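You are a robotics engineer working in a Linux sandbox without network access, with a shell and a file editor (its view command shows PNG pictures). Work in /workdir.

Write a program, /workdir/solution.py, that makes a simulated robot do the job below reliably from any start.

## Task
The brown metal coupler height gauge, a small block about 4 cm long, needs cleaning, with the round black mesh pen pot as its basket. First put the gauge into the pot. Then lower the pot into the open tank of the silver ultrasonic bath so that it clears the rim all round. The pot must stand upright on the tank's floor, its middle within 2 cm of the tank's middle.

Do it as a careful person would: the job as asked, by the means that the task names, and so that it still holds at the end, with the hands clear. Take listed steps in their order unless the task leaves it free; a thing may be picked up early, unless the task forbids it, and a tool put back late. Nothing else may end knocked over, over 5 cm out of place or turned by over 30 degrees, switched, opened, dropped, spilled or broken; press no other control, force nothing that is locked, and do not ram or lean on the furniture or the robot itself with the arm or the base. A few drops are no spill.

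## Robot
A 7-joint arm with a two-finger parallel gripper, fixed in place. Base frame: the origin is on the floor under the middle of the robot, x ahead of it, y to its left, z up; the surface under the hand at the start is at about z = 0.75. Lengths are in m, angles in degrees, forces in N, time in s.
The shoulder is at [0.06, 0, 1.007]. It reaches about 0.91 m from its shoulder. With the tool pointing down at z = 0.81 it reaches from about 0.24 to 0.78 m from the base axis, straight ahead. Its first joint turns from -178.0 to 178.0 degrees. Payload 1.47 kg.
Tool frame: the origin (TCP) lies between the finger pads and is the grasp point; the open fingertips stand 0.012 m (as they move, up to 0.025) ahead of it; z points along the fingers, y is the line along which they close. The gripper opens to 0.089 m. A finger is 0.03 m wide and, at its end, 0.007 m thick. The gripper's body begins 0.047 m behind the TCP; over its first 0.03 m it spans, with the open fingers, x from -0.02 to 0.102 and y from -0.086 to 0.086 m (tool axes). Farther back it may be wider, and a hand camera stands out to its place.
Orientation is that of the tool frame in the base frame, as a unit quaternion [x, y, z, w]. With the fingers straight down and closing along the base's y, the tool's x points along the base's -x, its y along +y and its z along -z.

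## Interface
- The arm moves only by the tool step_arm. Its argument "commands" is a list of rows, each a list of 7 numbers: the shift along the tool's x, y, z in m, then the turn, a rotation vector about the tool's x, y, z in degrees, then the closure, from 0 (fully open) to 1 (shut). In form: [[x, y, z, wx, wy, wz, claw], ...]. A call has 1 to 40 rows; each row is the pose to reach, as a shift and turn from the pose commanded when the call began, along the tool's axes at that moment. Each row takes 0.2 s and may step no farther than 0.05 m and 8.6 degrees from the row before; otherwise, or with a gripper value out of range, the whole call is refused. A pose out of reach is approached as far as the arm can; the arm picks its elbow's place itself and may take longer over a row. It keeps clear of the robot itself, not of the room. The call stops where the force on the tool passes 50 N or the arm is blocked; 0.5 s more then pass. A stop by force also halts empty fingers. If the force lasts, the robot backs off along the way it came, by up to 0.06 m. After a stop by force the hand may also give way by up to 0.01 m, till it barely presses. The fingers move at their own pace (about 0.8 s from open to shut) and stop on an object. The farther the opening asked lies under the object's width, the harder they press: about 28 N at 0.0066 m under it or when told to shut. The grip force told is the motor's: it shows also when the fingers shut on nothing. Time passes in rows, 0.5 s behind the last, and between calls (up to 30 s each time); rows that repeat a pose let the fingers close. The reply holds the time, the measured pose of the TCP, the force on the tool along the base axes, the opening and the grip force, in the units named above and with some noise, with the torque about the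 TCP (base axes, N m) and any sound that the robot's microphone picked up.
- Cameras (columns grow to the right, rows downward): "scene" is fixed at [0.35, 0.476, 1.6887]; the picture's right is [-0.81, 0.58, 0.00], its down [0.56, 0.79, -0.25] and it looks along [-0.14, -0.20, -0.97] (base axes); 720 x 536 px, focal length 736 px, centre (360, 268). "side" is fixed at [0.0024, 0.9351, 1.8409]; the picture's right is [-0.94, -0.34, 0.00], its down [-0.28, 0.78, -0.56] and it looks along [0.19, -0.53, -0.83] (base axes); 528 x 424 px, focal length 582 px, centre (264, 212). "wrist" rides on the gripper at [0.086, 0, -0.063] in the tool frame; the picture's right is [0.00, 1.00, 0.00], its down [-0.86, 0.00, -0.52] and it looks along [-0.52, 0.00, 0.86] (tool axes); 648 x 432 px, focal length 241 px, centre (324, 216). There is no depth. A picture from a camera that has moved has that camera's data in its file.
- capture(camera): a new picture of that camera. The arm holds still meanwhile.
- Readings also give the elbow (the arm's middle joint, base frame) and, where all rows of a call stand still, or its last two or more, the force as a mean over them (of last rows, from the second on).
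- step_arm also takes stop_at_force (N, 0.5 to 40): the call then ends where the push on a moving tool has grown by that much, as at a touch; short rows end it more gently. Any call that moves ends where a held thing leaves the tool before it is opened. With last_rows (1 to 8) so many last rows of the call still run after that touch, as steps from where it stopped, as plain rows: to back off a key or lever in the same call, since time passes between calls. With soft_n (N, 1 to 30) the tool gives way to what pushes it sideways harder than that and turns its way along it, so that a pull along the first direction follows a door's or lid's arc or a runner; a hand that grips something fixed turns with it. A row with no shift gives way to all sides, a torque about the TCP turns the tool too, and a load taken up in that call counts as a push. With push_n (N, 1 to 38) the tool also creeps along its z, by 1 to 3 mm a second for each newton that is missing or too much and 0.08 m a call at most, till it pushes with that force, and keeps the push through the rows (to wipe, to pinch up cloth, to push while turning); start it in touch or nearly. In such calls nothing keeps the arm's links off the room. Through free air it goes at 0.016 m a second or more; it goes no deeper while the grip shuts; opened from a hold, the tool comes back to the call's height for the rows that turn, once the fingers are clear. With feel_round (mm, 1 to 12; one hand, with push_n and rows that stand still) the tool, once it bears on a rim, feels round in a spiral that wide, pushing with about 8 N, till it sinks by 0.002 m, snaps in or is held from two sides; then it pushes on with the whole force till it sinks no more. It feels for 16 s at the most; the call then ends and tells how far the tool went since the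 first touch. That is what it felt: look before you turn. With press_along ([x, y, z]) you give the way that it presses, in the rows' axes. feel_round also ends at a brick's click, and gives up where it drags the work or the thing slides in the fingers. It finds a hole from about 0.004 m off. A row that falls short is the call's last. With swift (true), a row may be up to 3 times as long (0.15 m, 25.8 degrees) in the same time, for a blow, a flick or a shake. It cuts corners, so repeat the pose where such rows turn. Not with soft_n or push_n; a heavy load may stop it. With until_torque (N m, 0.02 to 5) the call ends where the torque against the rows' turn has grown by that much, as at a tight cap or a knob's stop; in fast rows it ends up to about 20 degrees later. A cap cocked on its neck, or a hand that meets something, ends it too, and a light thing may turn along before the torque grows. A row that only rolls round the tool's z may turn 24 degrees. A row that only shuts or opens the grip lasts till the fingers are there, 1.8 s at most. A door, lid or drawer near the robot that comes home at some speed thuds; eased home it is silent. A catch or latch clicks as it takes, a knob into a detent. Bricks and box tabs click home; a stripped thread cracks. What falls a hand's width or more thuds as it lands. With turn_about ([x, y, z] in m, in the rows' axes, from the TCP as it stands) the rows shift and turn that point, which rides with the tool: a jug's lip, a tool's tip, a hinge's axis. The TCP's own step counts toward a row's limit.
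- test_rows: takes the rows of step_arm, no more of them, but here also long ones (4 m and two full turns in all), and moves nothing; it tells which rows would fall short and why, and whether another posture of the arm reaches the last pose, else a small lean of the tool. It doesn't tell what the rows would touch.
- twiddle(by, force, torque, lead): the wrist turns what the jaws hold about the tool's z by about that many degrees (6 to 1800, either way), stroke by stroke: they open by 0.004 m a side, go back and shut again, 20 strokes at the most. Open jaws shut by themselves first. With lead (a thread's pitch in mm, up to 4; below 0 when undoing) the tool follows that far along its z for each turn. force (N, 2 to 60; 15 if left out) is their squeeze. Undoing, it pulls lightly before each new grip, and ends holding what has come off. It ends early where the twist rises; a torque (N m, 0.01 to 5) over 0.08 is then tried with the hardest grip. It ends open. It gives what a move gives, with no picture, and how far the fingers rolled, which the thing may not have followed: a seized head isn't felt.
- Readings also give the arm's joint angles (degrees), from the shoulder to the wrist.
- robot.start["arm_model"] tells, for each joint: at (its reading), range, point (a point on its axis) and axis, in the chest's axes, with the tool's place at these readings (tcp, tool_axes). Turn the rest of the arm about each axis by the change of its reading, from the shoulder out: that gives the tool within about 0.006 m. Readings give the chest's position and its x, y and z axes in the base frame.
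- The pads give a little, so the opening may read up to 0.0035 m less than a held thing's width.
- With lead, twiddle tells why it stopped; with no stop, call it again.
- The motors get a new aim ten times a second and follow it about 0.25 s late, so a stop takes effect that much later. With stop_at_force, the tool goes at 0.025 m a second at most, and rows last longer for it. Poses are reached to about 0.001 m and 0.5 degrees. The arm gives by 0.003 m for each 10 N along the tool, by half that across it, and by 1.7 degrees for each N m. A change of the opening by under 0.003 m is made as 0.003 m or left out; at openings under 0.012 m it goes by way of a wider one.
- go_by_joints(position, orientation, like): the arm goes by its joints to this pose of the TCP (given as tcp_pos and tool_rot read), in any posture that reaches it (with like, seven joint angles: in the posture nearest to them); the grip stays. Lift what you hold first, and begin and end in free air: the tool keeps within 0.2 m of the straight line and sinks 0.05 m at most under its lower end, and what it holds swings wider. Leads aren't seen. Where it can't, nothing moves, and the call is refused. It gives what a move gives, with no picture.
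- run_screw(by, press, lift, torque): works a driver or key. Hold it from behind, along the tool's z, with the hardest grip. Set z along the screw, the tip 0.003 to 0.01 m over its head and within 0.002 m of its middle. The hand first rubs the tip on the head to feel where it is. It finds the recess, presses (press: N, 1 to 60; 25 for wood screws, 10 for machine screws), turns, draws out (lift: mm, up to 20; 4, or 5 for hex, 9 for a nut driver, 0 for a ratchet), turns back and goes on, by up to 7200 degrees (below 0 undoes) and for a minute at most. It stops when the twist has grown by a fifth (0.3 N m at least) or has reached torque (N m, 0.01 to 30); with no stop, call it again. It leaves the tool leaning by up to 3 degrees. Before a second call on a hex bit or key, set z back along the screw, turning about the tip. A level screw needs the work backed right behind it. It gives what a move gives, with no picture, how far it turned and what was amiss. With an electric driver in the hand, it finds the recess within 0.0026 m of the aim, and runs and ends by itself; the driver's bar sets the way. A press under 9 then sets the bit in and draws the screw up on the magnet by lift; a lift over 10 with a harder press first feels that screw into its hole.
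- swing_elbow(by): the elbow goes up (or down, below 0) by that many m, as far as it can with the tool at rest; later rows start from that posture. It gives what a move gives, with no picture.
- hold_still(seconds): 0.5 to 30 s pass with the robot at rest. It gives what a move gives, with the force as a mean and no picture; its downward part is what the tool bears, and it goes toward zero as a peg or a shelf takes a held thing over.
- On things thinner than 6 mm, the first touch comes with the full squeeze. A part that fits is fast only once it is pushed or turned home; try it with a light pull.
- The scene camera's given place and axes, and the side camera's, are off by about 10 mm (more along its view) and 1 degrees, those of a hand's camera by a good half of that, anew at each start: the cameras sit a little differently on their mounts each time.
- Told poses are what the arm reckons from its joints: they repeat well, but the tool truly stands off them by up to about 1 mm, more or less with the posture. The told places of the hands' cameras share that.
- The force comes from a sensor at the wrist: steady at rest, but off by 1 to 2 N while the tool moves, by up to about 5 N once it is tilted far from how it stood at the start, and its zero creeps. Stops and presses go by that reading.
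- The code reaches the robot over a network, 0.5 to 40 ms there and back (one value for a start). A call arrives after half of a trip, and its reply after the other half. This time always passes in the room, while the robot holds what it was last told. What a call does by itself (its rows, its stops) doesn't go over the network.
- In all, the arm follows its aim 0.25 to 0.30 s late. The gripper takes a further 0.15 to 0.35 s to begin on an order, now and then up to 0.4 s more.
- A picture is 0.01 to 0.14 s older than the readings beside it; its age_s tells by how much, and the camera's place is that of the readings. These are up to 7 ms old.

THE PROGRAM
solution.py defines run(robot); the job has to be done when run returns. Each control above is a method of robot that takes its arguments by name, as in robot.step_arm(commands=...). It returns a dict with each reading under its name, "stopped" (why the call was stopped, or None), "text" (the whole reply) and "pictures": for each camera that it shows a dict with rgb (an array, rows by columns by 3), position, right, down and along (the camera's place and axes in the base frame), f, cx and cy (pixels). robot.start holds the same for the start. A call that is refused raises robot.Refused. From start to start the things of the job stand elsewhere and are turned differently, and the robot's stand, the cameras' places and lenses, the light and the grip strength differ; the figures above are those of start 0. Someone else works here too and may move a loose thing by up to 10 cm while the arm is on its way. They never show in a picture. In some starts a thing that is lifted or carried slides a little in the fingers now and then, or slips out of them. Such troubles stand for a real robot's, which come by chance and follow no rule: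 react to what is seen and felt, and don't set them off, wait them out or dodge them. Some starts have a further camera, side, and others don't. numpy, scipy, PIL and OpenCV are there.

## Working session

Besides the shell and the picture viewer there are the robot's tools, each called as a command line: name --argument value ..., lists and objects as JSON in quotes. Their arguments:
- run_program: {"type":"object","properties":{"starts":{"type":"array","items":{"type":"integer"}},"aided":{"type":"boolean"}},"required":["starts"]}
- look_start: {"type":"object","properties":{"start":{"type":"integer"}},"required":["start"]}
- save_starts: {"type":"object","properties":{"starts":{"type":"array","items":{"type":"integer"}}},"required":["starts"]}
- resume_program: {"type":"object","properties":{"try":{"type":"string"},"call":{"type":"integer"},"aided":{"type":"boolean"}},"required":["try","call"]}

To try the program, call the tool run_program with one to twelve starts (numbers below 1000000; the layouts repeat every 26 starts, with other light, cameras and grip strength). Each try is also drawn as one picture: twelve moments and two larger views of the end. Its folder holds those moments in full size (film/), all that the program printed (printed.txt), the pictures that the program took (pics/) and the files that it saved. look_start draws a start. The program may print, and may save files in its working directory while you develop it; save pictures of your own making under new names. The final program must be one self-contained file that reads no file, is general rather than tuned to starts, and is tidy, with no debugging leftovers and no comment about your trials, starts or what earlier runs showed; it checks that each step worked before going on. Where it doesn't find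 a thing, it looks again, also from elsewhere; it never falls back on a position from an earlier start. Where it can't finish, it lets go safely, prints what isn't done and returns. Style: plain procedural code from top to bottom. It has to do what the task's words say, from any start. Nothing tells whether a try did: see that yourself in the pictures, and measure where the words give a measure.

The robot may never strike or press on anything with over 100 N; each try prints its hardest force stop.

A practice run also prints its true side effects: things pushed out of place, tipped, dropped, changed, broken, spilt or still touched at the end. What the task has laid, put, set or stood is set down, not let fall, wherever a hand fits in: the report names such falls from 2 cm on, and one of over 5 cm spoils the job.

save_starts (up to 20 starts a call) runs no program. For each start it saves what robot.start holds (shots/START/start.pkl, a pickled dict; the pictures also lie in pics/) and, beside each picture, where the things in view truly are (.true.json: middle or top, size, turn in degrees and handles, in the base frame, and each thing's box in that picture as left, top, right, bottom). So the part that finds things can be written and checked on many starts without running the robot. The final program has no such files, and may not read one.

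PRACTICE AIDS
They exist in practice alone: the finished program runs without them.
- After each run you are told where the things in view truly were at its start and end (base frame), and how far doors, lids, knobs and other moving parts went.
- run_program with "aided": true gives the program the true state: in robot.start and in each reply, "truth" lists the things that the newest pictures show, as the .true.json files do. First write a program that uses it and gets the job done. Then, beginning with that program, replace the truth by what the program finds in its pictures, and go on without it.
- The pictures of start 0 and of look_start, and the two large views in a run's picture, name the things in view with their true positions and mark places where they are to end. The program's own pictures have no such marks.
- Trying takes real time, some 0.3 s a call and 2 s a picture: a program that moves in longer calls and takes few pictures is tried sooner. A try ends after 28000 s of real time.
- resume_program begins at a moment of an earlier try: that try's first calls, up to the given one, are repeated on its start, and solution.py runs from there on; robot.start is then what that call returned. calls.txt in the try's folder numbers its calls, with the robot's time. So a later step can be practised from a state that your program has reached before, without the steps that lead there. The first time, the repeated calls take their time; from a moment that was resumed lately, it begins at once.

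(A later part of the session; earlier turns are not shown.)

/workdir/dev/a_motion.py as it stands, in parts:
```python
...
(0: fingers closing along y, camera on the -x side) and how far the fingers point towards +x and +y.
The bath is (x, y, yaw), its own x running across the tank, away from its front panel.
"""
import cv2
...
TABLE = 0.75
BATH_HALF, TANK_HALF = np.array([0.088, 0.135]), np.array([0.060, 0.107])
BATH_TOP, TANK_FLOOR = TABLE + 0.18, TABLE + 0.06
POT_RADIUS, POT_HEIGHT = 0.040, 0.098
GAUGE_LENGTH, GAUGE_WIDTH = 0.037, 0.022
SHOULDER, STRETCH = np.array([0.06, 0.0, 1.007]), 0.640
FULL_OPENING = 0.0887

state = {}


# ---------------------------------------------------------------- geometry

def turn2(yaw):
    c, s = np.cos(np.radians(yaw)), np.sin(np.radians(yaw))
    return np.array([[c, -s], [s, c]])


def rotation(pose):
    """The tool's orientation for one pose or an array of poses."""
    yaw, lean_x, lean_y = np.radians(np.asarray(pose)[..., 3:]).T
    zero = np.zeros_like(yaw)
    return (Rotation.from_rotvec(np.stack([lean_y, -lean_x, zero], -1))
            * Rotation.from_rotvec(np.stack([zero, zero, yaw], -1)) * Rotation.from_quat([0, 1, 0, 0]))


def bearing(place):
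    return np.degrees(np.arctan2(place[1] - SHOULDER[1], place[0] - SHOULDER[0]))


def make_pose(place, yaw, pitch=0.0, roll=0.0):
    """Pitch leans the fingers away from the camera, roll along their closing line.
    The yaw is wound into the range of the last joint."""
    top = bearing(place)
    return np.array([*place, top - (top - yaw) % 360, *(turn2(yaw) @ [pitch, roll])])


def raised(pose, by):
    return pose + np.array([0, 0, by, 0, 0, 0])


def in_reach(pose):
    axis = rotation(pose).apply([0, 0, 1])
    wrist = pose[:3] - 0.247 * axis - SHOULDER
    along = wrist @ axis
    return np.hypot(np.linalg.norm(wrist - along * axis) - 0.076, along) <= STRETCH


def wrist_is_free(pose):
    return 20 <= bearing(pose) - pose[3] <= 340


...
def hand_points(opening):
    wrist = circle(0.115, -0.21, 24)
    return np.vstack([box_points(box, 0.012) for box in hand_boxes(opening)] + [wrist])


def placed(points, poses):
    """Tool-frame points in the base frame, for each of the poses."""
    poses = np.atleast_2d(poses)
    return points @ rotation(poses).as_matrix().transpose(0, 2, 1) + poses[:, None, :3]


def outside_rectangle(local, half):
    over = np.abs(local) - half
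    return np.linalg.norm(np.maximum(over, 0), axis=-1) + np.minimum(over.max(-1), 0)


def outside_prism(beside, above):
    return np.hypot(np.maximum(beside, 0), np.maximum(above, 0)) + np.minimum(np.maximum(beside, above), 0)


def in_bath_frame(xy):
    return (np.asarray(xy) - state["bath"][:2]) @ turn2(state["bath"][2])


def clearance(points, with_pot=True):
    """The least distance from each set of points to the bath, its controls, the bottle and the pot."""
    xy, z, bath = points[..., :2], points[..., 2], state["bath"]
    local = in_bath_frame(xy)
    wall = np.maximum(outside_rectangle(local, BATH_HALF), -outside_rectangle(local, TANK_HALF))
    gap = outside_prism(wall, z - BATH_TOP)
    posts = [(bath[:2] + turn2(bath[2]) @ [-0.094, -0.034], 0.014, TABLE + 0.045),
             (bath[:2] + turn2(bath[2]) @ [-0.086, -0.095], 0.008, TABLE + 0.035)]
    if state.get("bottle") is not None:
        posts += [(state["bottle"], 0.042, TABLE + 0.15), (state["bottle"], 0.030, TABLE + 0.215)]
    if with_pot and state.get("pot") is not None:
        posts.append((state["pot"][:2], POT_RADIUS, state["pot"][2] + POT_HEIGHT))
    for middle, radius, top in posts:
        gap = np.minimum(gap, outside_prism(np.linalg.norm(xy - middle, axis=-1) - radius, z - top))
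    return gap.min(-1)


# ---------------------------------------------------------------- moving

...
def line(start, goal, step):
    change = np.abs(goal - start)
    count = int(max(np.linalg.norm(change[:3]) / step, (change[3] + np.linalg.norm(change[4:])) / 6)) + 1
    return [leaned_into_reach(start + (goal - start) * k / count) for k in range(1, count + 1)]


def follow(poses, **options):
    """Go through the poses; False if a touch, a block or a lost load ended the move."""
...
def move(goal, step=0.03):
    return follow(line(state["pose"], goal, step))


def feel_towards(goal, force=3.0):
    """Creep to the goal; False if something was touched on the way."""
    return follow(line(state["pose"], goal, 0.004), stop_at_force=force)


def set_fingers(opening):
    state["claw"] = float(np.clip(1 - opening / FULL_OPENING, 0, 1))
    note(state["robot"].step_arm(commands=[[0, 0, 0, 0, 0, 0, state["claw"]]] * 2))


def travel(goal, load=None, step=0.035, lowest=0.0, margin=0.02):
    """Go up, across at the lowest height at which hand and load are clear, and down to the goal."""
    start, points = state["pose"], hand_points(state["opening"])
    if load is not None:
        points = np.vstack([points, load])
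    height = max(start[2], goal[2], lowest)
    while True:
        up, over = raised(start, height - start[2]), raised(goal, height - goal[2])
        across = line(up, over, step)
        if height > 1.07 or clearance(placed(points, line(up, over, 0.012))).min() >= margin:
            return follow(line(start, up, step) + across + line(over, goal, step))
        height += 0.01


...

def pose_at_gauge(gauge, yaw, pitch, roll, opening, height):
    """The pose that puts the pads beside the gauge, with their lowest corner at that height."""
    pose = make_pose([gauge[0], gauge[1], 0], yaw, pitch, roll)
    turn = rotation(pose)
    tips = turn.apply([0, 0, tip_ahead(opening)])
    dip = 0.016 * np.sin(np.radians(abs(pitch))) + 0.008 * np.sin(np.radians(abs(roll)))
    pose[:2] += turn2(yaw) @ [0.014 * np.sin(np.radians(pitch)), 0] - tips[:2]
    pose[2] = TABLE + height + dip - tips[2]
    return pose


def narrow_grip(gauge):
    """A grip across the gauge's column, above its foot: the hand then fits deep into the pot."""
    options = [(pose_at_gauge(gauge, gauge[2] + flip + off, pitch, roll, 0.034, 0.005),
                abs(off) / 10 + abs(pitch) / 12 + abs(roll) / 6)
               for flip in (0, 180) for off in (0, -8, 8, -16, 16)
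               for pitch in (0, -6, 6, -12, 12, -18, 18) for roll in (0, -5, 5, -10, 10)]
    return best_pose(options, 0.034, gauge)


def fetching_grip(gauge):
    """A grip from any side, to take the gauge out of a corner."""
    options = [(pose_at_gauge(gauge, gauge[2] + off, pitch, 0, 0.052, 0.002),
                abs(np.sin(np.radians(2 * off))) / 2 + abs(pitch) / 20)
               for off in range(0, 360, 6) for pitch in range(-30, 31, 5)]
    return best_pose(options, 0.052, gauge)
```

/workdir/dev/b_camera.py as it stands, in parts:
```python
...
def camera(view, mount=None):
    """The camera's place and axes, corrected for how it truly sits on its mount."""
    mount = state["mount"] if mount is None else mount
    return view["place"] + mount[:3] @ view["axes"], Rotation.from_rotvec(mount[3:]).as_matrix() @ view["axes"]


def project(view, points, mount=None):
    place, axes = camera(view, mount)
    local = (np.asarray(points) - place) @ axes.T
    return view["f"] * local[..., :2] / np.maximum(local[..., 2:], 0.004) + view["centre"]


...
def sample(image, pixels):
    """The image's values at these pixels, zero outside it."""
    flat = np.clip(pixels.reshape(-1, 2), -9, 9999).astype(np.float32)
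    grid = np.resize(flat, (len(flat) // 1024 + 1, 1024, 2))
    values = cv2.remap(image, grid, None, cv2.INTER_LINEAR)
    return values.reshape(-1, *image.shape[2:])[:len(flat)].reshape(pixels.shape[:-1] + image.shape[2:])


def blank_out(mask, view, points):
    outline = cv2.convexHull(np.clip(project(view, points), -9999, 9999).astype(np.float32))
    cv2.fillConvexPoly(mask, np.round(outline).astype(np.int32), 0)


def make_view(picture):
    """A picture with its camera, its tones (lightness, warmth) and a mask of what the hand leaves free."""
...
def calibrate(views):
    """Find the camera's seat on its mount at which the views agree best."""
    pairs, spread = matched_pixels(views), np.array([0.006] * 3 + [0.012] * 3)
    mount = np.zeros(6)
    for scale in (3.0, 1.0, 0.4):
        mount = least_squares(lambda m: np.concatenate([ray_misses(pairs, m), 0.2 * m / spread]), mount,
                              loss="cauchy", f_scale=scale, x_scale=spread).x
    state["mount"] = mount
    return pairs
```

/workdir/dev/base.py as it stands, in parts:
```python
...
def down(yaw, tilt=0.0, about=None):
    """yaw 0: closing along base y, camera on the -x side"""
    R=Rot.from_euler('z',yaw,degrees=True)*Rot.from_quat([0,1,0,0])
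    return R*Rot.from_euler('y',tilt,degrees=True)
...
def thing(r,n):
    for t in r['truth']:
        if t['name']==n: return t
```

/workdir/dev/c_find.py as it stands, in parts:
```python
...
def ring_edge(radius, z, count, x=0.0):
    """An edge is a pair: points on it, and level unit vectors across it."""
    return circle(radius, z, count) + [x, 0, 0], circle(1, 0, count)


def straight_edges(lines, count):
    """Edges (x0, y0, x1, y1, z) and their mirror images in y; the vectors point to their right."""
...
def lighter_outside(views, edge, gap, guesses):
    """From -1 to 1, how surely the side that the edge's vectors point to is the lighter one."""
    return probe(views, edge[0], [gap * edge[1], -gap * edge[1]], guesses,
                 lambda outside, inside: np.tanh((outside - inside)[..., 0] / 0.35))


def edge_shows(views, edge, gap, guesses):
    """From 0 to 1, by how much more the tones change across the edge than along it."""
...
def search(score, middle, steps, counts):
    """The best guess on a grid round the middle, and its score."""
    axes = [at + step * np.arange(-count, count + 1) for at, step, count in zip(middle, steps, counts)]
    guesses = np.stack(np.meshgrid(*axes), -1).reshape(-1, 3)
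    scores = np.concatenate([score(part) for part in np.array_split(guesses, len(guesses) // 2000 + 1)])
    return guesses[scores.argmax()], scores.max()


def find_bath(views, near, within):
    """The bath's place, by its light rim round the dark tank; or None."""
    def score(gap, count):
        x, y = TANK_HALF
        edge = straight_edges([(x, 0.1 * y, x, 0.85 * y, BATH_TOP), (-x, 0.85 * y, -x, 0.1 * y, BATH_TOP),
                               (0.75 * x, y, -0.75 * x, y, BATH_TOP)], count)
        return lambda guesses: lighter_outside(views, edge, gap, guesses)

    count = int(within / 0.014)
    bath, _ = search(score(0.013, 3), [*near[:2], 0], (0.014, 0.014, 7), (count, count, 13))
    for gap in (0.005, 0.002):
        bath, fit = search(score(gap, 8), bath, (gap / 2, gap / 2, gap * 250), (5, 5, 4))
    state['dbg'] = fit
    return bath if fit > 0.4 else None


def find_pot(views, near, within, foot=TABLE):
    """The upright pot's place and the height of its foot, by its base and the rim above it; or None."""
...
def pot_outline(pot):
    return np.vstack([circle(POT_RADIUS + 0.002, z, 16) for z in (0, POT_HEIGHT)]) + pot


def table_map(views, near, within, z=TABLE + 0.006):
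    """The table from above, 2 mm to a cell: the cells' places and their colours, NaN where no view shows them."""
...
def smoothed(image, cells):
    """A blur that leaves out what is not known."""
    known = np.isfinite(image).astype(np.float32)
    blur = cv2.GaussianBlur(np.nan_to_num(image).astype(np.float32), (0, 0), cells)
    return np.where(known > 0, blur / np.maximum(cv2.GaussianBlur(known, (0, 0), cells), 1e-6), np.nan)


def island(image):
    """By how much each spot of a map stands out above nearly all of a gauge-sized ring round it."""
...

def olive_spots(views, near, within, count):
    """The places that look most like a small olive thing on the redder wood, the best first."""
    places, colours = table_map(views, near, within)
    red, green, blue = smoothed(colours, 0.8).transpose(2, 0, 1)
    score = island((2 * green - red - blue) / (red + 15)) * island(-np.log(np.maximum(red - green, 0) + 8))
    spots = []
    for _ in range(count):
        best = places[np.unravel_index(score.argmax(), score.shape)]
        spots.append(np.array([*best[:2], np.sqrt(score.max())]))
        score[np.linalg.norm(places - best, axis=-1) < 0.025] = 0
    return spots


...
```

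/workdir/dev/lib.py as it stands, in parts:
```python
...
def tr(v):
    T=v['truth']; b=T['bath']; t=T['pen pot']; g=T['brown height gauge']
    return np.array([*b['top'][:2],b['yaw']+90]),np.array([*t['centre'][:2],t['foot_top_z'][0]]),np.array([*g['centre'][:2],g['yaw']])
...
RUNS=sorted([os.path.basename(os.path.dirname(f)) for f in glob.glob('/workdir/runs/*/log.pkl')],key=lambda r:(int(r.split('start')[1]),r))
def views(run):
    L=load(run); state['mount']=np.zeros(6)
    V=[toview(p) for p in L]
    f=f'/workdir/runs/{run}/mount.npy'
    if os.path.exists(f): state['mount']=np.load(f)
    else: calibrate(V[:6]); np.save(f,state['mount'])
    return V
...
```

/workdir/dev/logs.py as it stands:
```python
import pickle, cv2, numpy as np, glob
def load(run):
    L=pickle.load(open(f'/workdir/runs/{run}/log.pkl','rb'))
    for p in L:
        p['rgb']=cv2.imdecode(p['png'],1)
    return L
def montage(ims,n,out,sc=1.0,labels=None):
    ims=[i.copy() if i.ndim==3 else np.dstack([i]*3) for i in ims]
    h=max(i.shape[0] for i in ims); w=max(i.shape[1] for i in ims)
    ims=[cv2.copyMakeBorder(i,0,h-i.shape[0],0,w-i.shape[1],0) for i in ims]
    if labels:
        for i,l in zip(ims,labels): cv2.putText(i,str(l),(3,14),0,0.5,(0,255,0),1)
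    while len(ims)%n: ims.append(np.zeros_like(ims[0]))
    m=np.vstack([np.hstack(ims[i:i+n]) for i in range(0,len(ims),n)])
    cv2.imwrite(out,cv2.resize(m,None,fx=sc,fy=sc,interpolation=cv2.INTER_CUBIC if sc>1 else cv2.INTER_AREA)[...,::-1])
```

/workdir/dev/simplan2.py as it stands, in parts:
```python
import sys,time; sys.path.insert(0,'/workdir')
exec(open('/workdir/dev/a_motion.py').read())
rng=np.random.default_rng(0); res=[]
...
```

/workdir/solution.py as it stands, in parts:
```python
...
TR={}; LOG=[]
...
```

View /workdir/m1.png

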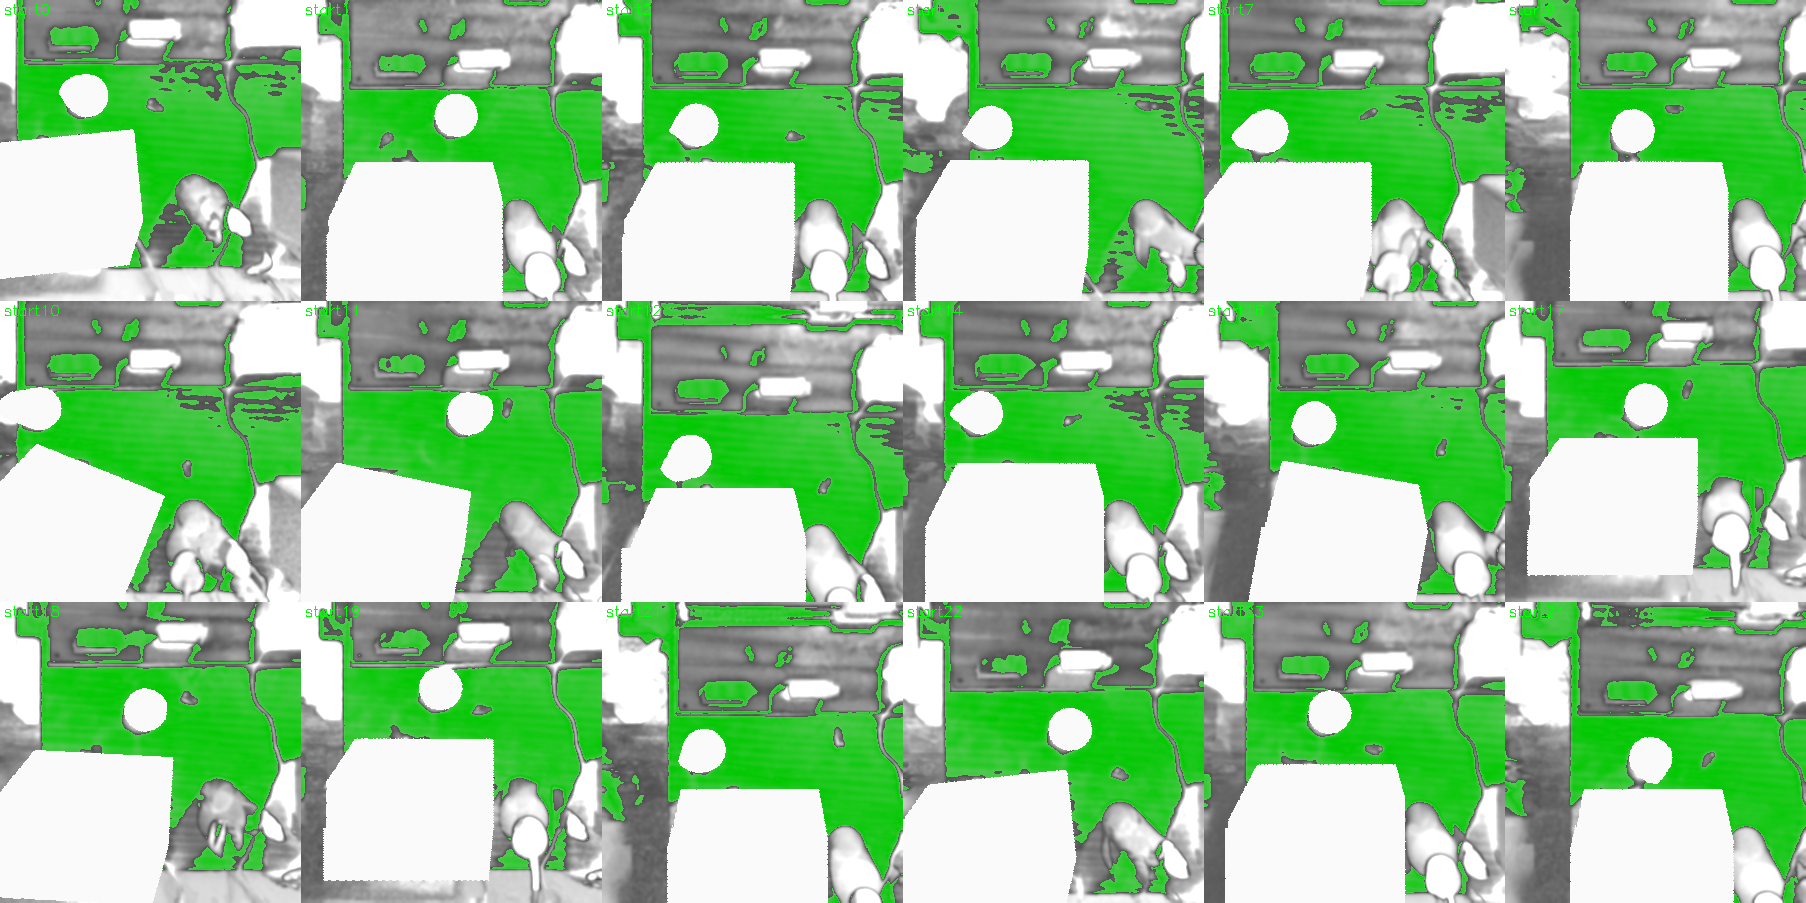

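```bash
cd /workdir/dev; cat > t14.py <<'EOF'
from lib import *
import warnings; warnings.simplefilter('ignore')
def stat(v,p):
    a=np.arange(-0.036,0.0361,0.001); G=np.stack(np.meshgrid(a,a,[0.008],indexing='ij'),-1)[:,:,0]
    px=project(v,G+p); C=sample(v['rgb'],px)
    place=camera(v)[0]; k=(p[2]+POT_HEIGHT-place[2])/(p[2]+0.008-place[2]); at=place+(G+p-place)*k
    ok=(np.linalg.norm(G[...,:2],axis=-1)<0.032)&(np.linalg.norm(at[...,:2]-p[:2],axis=-1)<0.034)&(sample(v['free'],px)>0.99)
    C[~ok]=np.nan; R,Gr,B=smoothed(C,2.5).transpose(2,0,1)
    w=(R-B)/(R+15); l=np.log(R+15)
    if ok.mean()<0.45: return None
    return np.nanpercentile(w,95)-np.nanpercentile(w,30), np.nanpercentile(l,97)-np.nanpercentile(l,40)
for r in RUNS:
    V=views(r); print(r[4:],end=' ')
    for v in V:
        if v['tag'] in ('survey','potview','final','lostpot'):
            s=stat(v,tr(v)[1])
            if s: print(v['tag'][:4],'%.2f,%.2f'%s,end=' ')
    print()
EOF
time python t14.py
```

```text
start0 surv 0.03,0.07 surv 0.03,0.10 surv 0.02,0.11 potv 0.22,0.36 fina 0.22,0.59 
start1 surv 0.02,0.09 surv 0.02,0.13 potv 0.25,0.56 fina 0.19,0.59 
start2 surv 0.03,0.08 surv 0.02,0.10 surv 0.03,0.10 potv 0.18,0.62 fina 0.17,0.40 
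start4 surv 0.02,0.06 surv 0.01,0.08 potv 0.19,0.60 fina 0.17,0.51 
start7 surv 0.03,0.06 surv 0.02,0.07 potv 0.18,0.52 fina 0.18,0.39 
start9 surv 0.02,0.08 surv 0.01,0.10 surv 0.01,0.07 surv 0.01,0.11 potv 0.22,0.49 lost 0.22,0.39 lost 0.20,0.52 potv 0.21,0.44 fina 0.21,0.54 
start10 potv 0.21,0.52 fina 0.21,0.48 
start11 surv 0.02,0.12 surv 0.02,0.13 potv 0.25,0.52 fina 0.18,0.40 
start12 surv 0.03,0.08 surv 0.02,0.07 potv 0.18,0.58 fina 0.25,0.53 
start14 surv 0.02,0.06 surv 0.02,0.08 potv 0.20,0.49 lost 0.18,0.65 lost 0.18,0.54 lost 0.20,0.61 
start16 surv 0.02,0.07 surv 0.01,0.11 surv 0.02,0.10 potv 0.20,0.52 fina 0.23,0.48 
start17 surv 0.02,0.12 potv 0.23,0.53 fina 0.22,0.66 
start18 surv 0.02,0.12 potv 0.20,0.47 fina 0.19,0.39 
start19 surv 0.02,0.12 surv 0.02,0.14 potv 0.22,0.36 fina 0.16,0.50 
start21 surv 0.03,0.05 surv 0.03,0.07 surv 0.03,0.08 potv 0.21,0.48 fina 0.15,0.43 
start22 surv 0.02,0.09 surv 0.02,0.13 potv 0.40,1.27 potv 0.32,0.88 potv 0.25,0.78 potv 0.23,0.68 
start23 surv 0.01,0.06 surv 0.01,0.11 surv 0.02,0.13 potv 0.22,0.54 fina 0.27,0.74 
start24 surv 0.03,0.11 surv 0.02,0.09 surv 0.02,0.14 potv 0.23,0.56 lost 0.24,0.75 potv 0.23,0.60 fina 0.24,0.65 
real	0m6.043s
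user	0m5.817s
sys	0m0.357s
```

```bash
cd /workdir/dev; python - <<'EOF'
s=open('a_motion.py').read()
s=s.replace('''GAUGE_LENGTH, GAUGE_WIDTH = 0.037, 0.022
SHOULDER, STRETCH = np.array([0.06, 0.0, 1.007]), 0.640
FULL_OPENING = 0.0887
''','''SHOULDER, STRETCH = np.array([0.06, 0.0, 1.007]), 0.640
FULL_OPENING, WIDE_OPENING, NARROW_OPENING = 0.0887, 0.052, 0.034
LENS = np.array([[0.086, 0.0, -0.063]])
SAFE_HEIGHT = TABLE + 0.32

# The bench lies ahead and to the left of the robot. A survey pose is its offset from the bench's
# middle, its height, the hand's turn from the arm's bearing and its pitch.
BENCH = np.array([0.33, 0.52])
SURVEY = [(-0.07, -0.10, 1.10, 64, 0), (-0.03, -0.06, 1.10, 27, -10), (0.04, -0.10, 1.12, 54, -18),
          (-0.04, 0.04, 1.09, 138, -15), (-0.01, -0.06, 1.12, 170, -10), (-0.06, -0.08, 1.10, 234, 0)]
SURVEY_SHIFTS = [(0.0, 0.0), (0.0, 0.07), (0.0, -0.12), (-0.14, 0.03)]
ROUNDS = 16
''')
s=s.replace('''The bath is (x, y, yaw), its own x running across the tank, away from its front panel.
''','''The bath is (x, y, yaw), its own x running across the tank, away from its front panel; the gauge is
(x, y, yaw) and the pot (x, y, height of its foot). All of them are found with the hand's camera.
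''')
i=s.index('def clearance'); j=s.index('# ---------------------------------------------------------------- moving')
s=s[:i]+'''def clearance(points, with_pot=True):
    """The least distance from each set of points to the bath, its controls, the wall behind it, bottle and pot."""
    xy, z, bath = points[..., :2], points[..., 2], state["bath"]
    local = in_bath_frame(xy)
    casing = np.maximum(outside_rectangle(local, BATH_HALF), -outside_rectangle(local, TANK_HALF))
    gap = np.minimum(outside_prism(casing, z - BATH_TOP), bath[0] + 0.17 - xy[..., 0])
    posts = [(bath[:2] + turn2(bath[2]) @ [-0.094, -0.034], 0.014, TABLE + 0.045),
             (bath[:2] + turn2(bath[2]) @ [-0.086, -0.095], 0.008, TABLE + 0.035)]
    if state["bottle"] is not None:
        posts += [(state["bottle"], 0.042, TABLE + 0.15), (state["bottle"], 0.030, TABLE + 0.215)]
    if with_pot and state["pot"] is not None:
        posts.append((state["pot"][:2], POT_RADIUS, state["pot"][2] + POT_HEIGHT))
    for middle, radius, top in posts:
        gap = np.minimum(gap, outside_prism(np.linalg.norm(xy - middle, axis=-1) - radius, z - top))
    return gap.min(-1)


'''+s[j:]
i=s.index('def travel'); j=s.index('def pose_at_gauge')
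s=s[:i]+'''def grip_width():
    """Shut the fingers and tell how wide the thing between them is."""
    set_fingers(0)
    return state["opening"]


def rise(height):
    return move(raised(state["pose"], max(height - state["pose"][2], 0)), 0.02)


def travel(goal, load=None, lowest=0.0):
    """Go up, across at the lowest height at which hand and load are clear, and down to the goal."""
    start, points, step = state["pose"], hand_points(state["opening"]), 0.035
    if load is not None:
        points, step = np.vstack([points, load]), 0.018
    height = max(start[2], goal[2], lowest)
    while True:
        up, over = raised(start, height - start[2]), raised(goal, height - goal[2])
        room = clearance(placed(points, [up] + line(up, over, 0.012)))
        if height > SAFE_HEIGHT or room.min() >= np.clip(min(room[0], room[-1]) - 0.002, 0.004, 0.02):
            return follow(line(start, up, step) + [up] + line(up, over, step) + [over] + line(over, goal, step))
        height += 0.01


# ---------------------------------------------------------------- choosing poses

def best_pose(options, opening, low_around=None, with_pot=True):
    """Of (pose, cost) options the cheapest, counting lack of room as cost; with its clearance.
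    Away from low_around the hand stays above the height of the small things on the bench."""
    options = [(pose, cost) for pose, cost in options if wrist_is_free(pose) and in_reach(pose)]
    if not options:
        return None, -1.0
    poses, costs = np.array([pose for pose, _ in options]), np.array([cost for _, cost in options], float)
    points = placed(hand_points(opening), poses)
    room = clearance(points, with_pot)
    if low_around is not None:
        away = np.linalg.norm(points[..., :2] - low_around[:2], axis=-1)
        over_clutter = outside_prism(0.06 - away, points[..., 2] - TABLE - 0.058).min(-1)
        costs += 300 * np.maximum(-over_clutter, 0)
        room = np.minimum(room, over_clutter + 0.022)
    for failed in state["failed poses"]:
        alike = np.abs((poses[:, 3] - failed[3] + 180) % 360 - 180) < 25
        costs += 4 * alike * (np.linalg.norm(poses[:, :3] - failed[:3], axis=1) < 0.03)
    costs += (150 * np.maximum(0.016 - room, 0) + 1500 * np.maximum(0.009 - room, 0)
              + np.abs(poses[:, 3] - state["pose"][3]) / 400)
    best = np.argmin(costs)
    return poses[best], room[best]


'''+s[j:]
s=s.replace('pitch, roll, 0.034, 0.005)','pitch, roll, NARROW_OPENING, 0.005)').replace('best_pose(options, 0.034, gauge)','best_pose(options, NARROW_OPENING, gauge)')
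s=s.replace('pitch, 0, 0.052, 0.002)','pitch, 0, WIDE_OPENING, 0.002)').replace('best_pose(options, 0.052, gauge)','best_pose(options, WIDE_OPENING, gauge)')
s+='''

def pot_grip(pot):
    """A grip round the outside of the pot, just under its rim."""
    options = [(make_pose(pot + [0, 0, POT_HEIGHT - 0.013], state["bath"][2] + off, pitch),
                abs(pitch) / 10 + abs(off) / 400) for off in range(-180, 180, 10) for pitch in (0, -7, 7, -14, 14)]
    return best_pose(options, FULL_OPENING, with_pot=False)


def release_pose(pot, opening):
    """As deep in the pot as the fingers go with this opening."""
    options = [(make_pose(pot + [0, 0, 0.065 + opening / 2], yaw, pitch), abs(pitch) / 5)
               for yaw in range(0, 360, 10) for pitch in (0, -8, 8)]
    return best_pose(options, opening, with_pot=False)


def viewing_pose(eye):
    """A pose that puts the camera at this place, looking down."""
    poses = [make_pose(eye, yaw, pitch) for yaw in range(0, 360, 15) for pitch in (-15, -25)]
    poses = [pose + np.pad(eye - placed(LENS, pose)[0, 0], (0, 3)) for pose in poses]
    return best_pose([(pose, np.linalg.norm(pose[4:]) / 50) for pose in poses], state["opening"])


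def free_spot(grip, thing, radius, away_from):
    """The grip shifted so that the thing stands on bare table with room round it; or None."""
    options = []
    for x, y, bare in state["bare spots"]:
        room = min(clearance(np.array([[x, y, TABLE + 0.06]])), np.hypot(x - away_from[0], y - away_from[1]) - 0.02)
        if bare >= radius:
            shift = np.array([x - thing[0], y - thing[1], 0, 0, 0, 0])
            options.append((grip + shift, 100 * max(0.11 - room, 0) + 5 * np.linalg.norm(shift) - 20 * bare))
    pose, room = best_pose(options, state["opening"] + 0.01)
    return pose if room >= 0.008 else None
'''
open('a_motion.py','w').write(s)

s=open('b_camera.py').read()
s=s.replace('''    state["mount"] = mount
    return pairs
''','''    state["mount"] = mount
''')
open('b_camera.py','w').write(s)

s=open('c_find.py').read()
s=s.replace("    state['dbg'] = fit\n","")
i=s.index('def olive_spots')
s=s[:i]+'''def olive_spots(places, colours):
    """For each cell of a table map, how much it looks like a small olive thing on the redder wood."""
    red, green, blue = smoothed(colours, 0.8).transpose(2, 0, 1)
    return np.sqrt(island((2 * green - red - blue) / (red + 15)) * island(-np.log(np.maximum(red - green, 0) + 8)))


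def fit_gauge(views, spot, gap):
    """The gauge's place and yaw near the spot, by the edges of its foot and column and its light screw; and the fit."""
    sides = straight_edges([(-0.012, 0.011, 0.006, 0.011, TABLE + 0.003), (-0.010, 0.005, 0.010, 0.005, TABLE + 0.011),
                            (0.010, 0.005, 0.019, 0.005, TABLE + 0.002)], 7)
    ends = straight_edges([(x, 0.0065, x, 0.010, TABLE + 0.003) for x in (-0.014, 0.008)], 2)
    edges, screw = np.hstack([sides, ends]), ring_edge(0.0028, TABLE + 0.0125, 8, x=-0.0105)

    def score(guesses):
        return edge_shows(views, edges, gap, guesses) - 0.3 * lighter_outside(views, screw, 1.5 * gap, guesses)

    gauge, _ = search(score, [*spot[:2], 0], (0.0015, 0.0015, 8), (6, 6, 22))
    return search(score, gauge, (0.0005, 0.0005, 1.5), (3, 3, 5))


def find_gauge(views, places, colours):
    """The gauge's place on the table, or None."""
    olive, best, best_score = olive_spots(places, colours), None, 0.06
    for _ in range(6):
        spot, strength = places[np.unravel_index(olive.argmax(), olive.shape)], olive.max()
        olive[np.linalg.norm(places - spot, axis=-1) < 0.025] = 0
        gauge, fit = fit_gauge(views, spot, 0.002)
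        if min(strength, 0.2) * fit > best_score:
            best, best_score = gauge, min(strength, 0.2) * fit
    return best


def gauge_is_still_there(view, gauge):
    seen, fit = fit_gauge([view], gauge, 0.0012)
    if fit > 0.45:
        return np.linalg.norm(seen[:2] - gauge[:2]) < 0.007
    places, colours = table_map([view], gauge, 0.04)
    return olive_spots(places, colours)[np.linalg.norm(places[..., :2] - gauge[:2], axis=-1) < 0.01].max() > 0.12


def pot_holds_gauge(view, pot):
    """Whether something warm in colour lies on the pot's black floor."""
    axis = np.arange(-0.032, 0.0325, 0.001)
    floor = np.stack(np.meshgrid(axis, axis, [0.008]), -1)[:, :, 0]
    colours = sample(view["rgb"], project(view, floor + pot))
    colours[np.linalg.norm(floor[..., :2], axis=-1) > 0.031] = np.nan
    red, _, blue = smoothed(colours, 2.5).transpose(2, 0, 1)
    usual, warmest = np.nanpercentile((red - blue) / (red + 15), [30, 95])
    return warmest - usual > 0.08


def find_bottle(views, near):
    """The wash bottle's place, by its yellow cap; or None."""
    places, colours = table_map(views, near, 0.34, TABLE + 0.158)
    red, green, blue = colours.transpose(2, 0, 1)
    yellow = np.nan_to_num(smoothed((np.minimum(red, green) - blue) / (red + 40), 5))
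    return places[np.unravel_index(yellow.argmax(), yellow.shape)][:2] if yellow.max() > 0.38 else None


def bare_spots(places, colours):
    """Spots (x, y, free radius) that look like the wood round the pot and join on to it."""
    red, green, blue = smoothed(colours, 1.5).transpose(2, 0, 1)
    looks = np.dstack([np.log(green + 15) / 8, (red - green) / (red + 15), (green - blue) / (red + 15)])
    round_pot = np.isfinite(red) & (np.abs(np.linalg.norm(places[..., :2] - state["pot"][:2], axis=-1) - 0.065) < 0.012)
    if not round_pot.any():
        return []
    bare = np.linalg.norm(looks - np.median(looks[round_pot], axis=0), axis=-1) < 0.085
    radius = 0.002 * cv2.distanceTransform(np.pad(bare, 1).astype(np.uint8), cv2.DIST_L2, 5)[1:-1, 1:-1]
    _, patches = cv2.connectedComponents((radius > 0.008).astype(np.uint8))
    joined = np.isin(patches, patches[round_pot]) & (radius > 0.025)
    return np.dstack([places[..., :2], radius])[::6, ::6][joined[::6, ::6]]
'''
s=s.replace('def olive_spots(places, colours)','def olive_spots(colours)').replace('olive_spots(places, colours)','olive_spots(colours)')
open('c_find.py','w').write(s)
EOF
cat > d_task.py <<'EOF'


# ---------------------------------------------------------------- looking round

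def survey(middle):
    """Pictures of the bench from six sides."""
    rise(SAFE_HEIGHT)
    set_fingers(NARROW_OPENING)
    views = []
    for x, y, z, turn, pitch in SURVEY:
        place = [middle[0] + x, middle[1] + y, z]
        move(make_pose(place, bearing(place) - turn, pitch), 0.04)
        views.append(look())
    return views


def locate(wanted):
    """Survey the bench, from elsewhere if need be, until the bath, the pot and the wanted thing are found."""
    for shift in SURVEY_SHIFTS:
        middle = BENCH + shift
        views = survey(middle)
        if not state["mount"].any():
            calibrate(views)
        state.update(bath=find_bath(views, middle, 0.3), pot=None, gauge=None)
        if state["bath"] is None:
            continue
        state["pot"] = find_pot(views, middle, 0.3)
        if state["pot"] is None:
            state["pot"] = find_pot(views, state["bath"], 0.075, TANK_FLOOR)
        if state["pot"] is None:
            continue
        places, colours = table_map(views, middle, 0.3)
        state.update({"bottle": find_bottle(views, middle), "gauge": find_gauge(views, places, colours),
                      "bare spots": bare_spots(places, colours)})
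        if state[wanted] is not None:
            return True
    return False


def look_into_pot():
    """Find the pot anew from straight above; that view, or None if the pot is not there."""
    for _ in range(3):
        pot = state["pot"]
        pose, room = viewing_pose(pot + [0, 0, POT_HEIGHT + 0.18])
        if room < 0.005 or not travel(pose):
            break
        view = look()
        state["pot"] = find_pot([view], pot, 0.11, pot[2])
        if state["pot"] is None:
            break
        if np.linalg.norm(state["pot"] - pot) < 0.012:
            return view
    state["pot"] = None
    return None


def pot_is_still_there():
    """Look from close by; the pot's place is refined, or forgotten if it has gone."""
    pot, seen = state["pot"], find_pot([look()], state["pot"], 0.012, state["pot"][2])
    state["pot"] = (pot + seen) / 2 if seen is not None and np.linalg.norm(seen - pot) < 0.007 else None
    return state["pot"] is not None


# ---------------------------------------------------------------- handling

def lower_to(pose, slack):
    """Creep down to the pose. Where something is met more than the slack above it, go back up and tell so."""
    start = state["pose"]
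    if feel_towards(pose) or state["pose"][2] < pose[2] + slack:
        return True
    state["failed poses"].append(pose)
    move(start, 0.01)
    return False


def set_down(pose, load, opening):
    """Carry the load to the pose and lower it until it stands; False if it is still held."""
    if travel(raised(pose, 0.03), load, lowest=pose[2] + 0.06 * (load is GAUGE_IN_HAND)):
        if feel_towards(raised(pose, -0.012)) or state["pose"][2] > pose[2] + 0.022:
            rise(pose[2] + 0.03)
        else:
            set_fingers(opening)
            rise(pose[2] + 0.06)
            return True
    return grip_width() < 0.004


def take_gauge(pose, opening):
    """Grip the gauge at this pose; False if it has gone or is not between the fingers."""
    set_fingers(opening)
    if not (travel(raised(pose, 0.11)) and gauge_is_still_there(look(), state["gauge"])
            and lower_to(raised(pose, 0.045), 0.002) and gauge_is_still_there(look(), state["gauge"])
            and lower_to(pose, 0.004)):
        return False
    if grip_width() > 0.005:
        return True
    state["failed poses"].append(pose)
    set_fingers(opening)
    return False


def release_in_pot():
    """Lower the held gauge into the pot as far as the hand fits and let go; False if it is still held."""
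    opening = state["opening"] + 0.007
    pose, room = release_pose(state["pot"], opening)
    if room > 0.003 and travel(raised(pose, 0.07), GAUGE_IN_HAND) and pot_is_still_there():
        pose[:2] = state["pot"][:2]
        if lower_to(pose, 0.01):
            set_fingers(opening)
            rise(pose[2] + 0.025)
            set_fingers(NARROW_OPENING + 0.01)
            rise(pose[2] + 0.08)
            return True
    return grip_width() < 0.004


def put_gauge_in_pot():
    """One step towards having the gauge in the pot. From a tight corner it is first brought into the open."""
    gauge, opening = state["gauge"], NARROW_OPENING
    pose, room = narrow_grip(gauge)
    if room < 0.008:
        opening = WIDE_OPENING
        pose, room = fetching_grip(gauge)
    if room < 0.005:
        move_pot_aside(gauge)
    elif take_gauge(pose, opening):
        if opening == WIDE_OPENING or state["opening"] > 0.026:
            spot = free_spot(pose, gauge, 0.03, state["pot"])
            let_go = spot is not None and set_down(spot, GAUGE_IN_HAND, opening)
        else:
            let_go = release_in_pot()
        if not let_go:
            put_back(pose, GAUGE_IN_HAND, opening)


def take_pot():
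    """Grip the pot; the grip's pose and the pot's outline in the tool frame, or None."""
    pose, room = pot_grip(state["pot"])
    if room < 0.003:
        return None
    set_fingers(FULL_OPENING)
    if not (travel(raised(pose, 0.06)) and pot_is_still_there()):
        return None
    pose[:2] = state["pot"][:2]
    if not lower_to(pose, 0.004):
        return None
    if grip_width() < 0.07:
        state["failed poses"].append(pose)
        set_fingers(FULL_OPENING)
        rise(pose[2] + 0.06)
        return None
    outline = rotation(pose).inv().apply(pot_outline(state["pot"]) - pose[:3])
    state["pot"] = None
    return pose, outline


def put_back(pose, load, opening):
    """Set the load down where it was taken from, or else on what is under it."""
    if not set_down(pose, load, opening):
        feel_towards(raised(state["pose"], pose[2] - 0.01 - state["pose"][2]))
        set_fingers(opening)


def move_pot_aside(gauge):
    """Stand the pot on bare table away from the gauge."""
    held = take_pot()
    if held is not None:
        pose, outline = held
        spot = free_spot(pose, pose, 0.045, gauge)
        if spot is None or not set_down(spot, outline, FULL_OPENING):
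            put_back(pose, outline, FULL_OPENING)


def lower_pot_into_tank():
    """One try at standing the pot in the middle of the tank, with the fingers along the tank's length."""
    foot = state["pot"][2]
    held = take_pot()
    if held is None:
        return
    pose, outline = held

    def in_tank():
        x, y, yaw = state["bath"]
        return make_pose([x, y, pose[2] - foot + TANK_FLOOR], yaw, (pose[4:] @ turn2(pose[3]))[0])

    ready = foot == TANK_FLOOR
    for _ in range(0 if ready else 3):
        if not travel(raised(in_tank(), BATH_TOP - TANK_FLOOR + 0.035), outline):
            break
        view = look()
        blank_out(view["free"], view, placed(outline, state["pose"])[0])
        bath = find_bath([view], state["bath"], 0.12)
        if bath is None:
            break
        ready, state["bath"] = np.linalg.norm(bath[:2] - state["bath"][:2]) < 0.01, bath
        if ready:
            break
    if ready and set_down(in_tank(), outline, FULL_OPENING):
        state["pot"] = np.array([*state["bath"][:2], TANK_FLOOR])
    elif grip_width() > 0.004:
        put_back(pose, outline, FULL_OPENING)


def do_job():
    """Look into the pot and take the step that is due, until all is done; what is amiss, or None."""
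    for _ in range(ROUNDS):
        if state["pot"] is None and not locate("pot"):
            return "the bath or the upright pot was not found"
        view = look_into_pot()
        if view is None:
            continue
        state["loaded"] = pot_holds_gauge(view, state["pot"])
        if not state["loaded"]:
            if state["gauge"] is None and not locate("gauge"):
                return "the gauge was not found"
            put_gauge_in_pot()
            state["gauge"] = None
        elif state["pot"][2] == TANK_FLOOR and np.linalg.norm(in_bath_frame(state["pot"][:2])) < 0.012:
            return None
        else:
            lower_pot_into_tank()
    return "too many tries failed"


def run(robot):
    state.update({"robot": robot, "claw": 0.0, "mount": np.zeros(6), "bath": None, "bottle": None, "pot": None,
                  "gauge": None, "loaded": False, "bare spots": [], "failed poses": []})
    note(robot.start)
    amiss = do_job()
    if amiss is None:
        print("Done: the gauge is in the pot, and the pot stands in the middle of the tank.")
        return
    rise(SAFE_HEIGHT)
    left = "the pot does not stand in the tank's middle" if state["loaded"] else "the gauge is not in the pot in the tank"
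    print(f"Not done: {left}; {amiss}.")
EOF
python - <<'EOF'
s=open('/workdir/dev/a_motion.py').read()
s=s.replace('''LENS = np.array([[0.086, 0.0, -0.063]])
''','''LENS = np.array([[0.086, 0.0, -0.063]])
GAUGE_IN_HAND = np.array([[x, y, 0.032] for x in (-0.022, 0.0, 0.022) for y in (-0.02, 0.0, 0.02)])
''')
open('/workdir/dev/a_motion.py','w').write(s)
EOF
cat > trace.py <<'EOF'


# ---- development tracing (not part of the final program)
import pickle, time
LOG=[]; TR={}; TXT=open('trace.txt','w')
def say(*a): print(*a,file=TXT,flush=True)
def fmt(x):
    if isinstance(x,np.ndarray): return str(np.round(x,3).tolist()) if x.size<8 else '[..]'
    if isinstance(x,(float,np.floating)): return '%.3f'%x
    if isinstance(x,tuple): return '('+','.join(fmt(y) for y in x)+')'
    if isinstance(x,(dict,list)): return '{..}'
    return str(x)
STACK=[]
def wrap(name):
    f=globals()[name]
    def g(*a,**k):
        STACK.append(name); r=f(*a,**k); STACK.pop()
        say('  '*len(STACK)+name,fmt(r),'| t%.0f'%state.get('t',0),fmt(state['pose']),state['opening'],(state['stopped'] or '')[:60])
        return r
    globals()[name]=g
for n in 'locate look_into_pot pot_is_still_there lower_to set_down take_gauge release_in_pot put_gauge_in_pot take_pot put_back move_pot_aside lower_pot_into_tank find_bath find_pot find_gauge find_bottle gauge_is_still_there pot_holds_gauge narrow_grip fetching_grip pot_grip release_pose free_spot travel grip_width'.split(): wrap(n)
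_note=note
def note(r):
    _note(r); state['t']=r['time_s']
    if r['stopped']: say('   STOP',r['stopped'][:100],fmt(state['pose']),r['ft_force'])
    if r['stopped'] and 'left' in r['stopped']: print('slip at',fmt(state['pose']),STACK[:1])
    if 'thud' in r['text']: say('   THUD')
def look():
    r=state['robot'].capture(camera='wrist')
    for t in r.get('truth') or []: TR[t['name']]=t
    p=dict(r['pictures']['wrist']); v=make_view(p); rgb=p.pop('rgb')
    p.update(tag='survey' if STACK[-1]=='locate' else STACK[-1],png=cv2.imencode('.png',rgb)[1],pose=state['pose'].copy(),opening=state['opening'],truth={k:dict(x) for k,x in TR.items()},belief={k:state[k] for k in ('bath','pot','gauge','bottle')})
    LOG.append(p); pickle.dump(LOG,open('log.pkl','wb'))
    if TR and p['tag']!='survey':
        g=TR.get('brown height gauge',{}); q=TR.get('pen pot',{}); say('      truth g',g.get('centre'),g.get('yaw'),g.get('tilt'),'p',q.get('centre'),q.get('tilt'))
    return v
EOF
cat > /workdir/build.sh <<'EOF'
#!/bin/sh
cd /workdir
cat dev/a_motion.py dev/b_camera.py dev/c_find.py dev/d_task.py $@ > solution.py && python -c "import ast;ast.parse(open('solution.py').read())" && wc -l solution.py
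EOF
chmod +x /workdir/build.sh; /workdir/build.sh dev/trace.py
```

```text
886 solution.py
```

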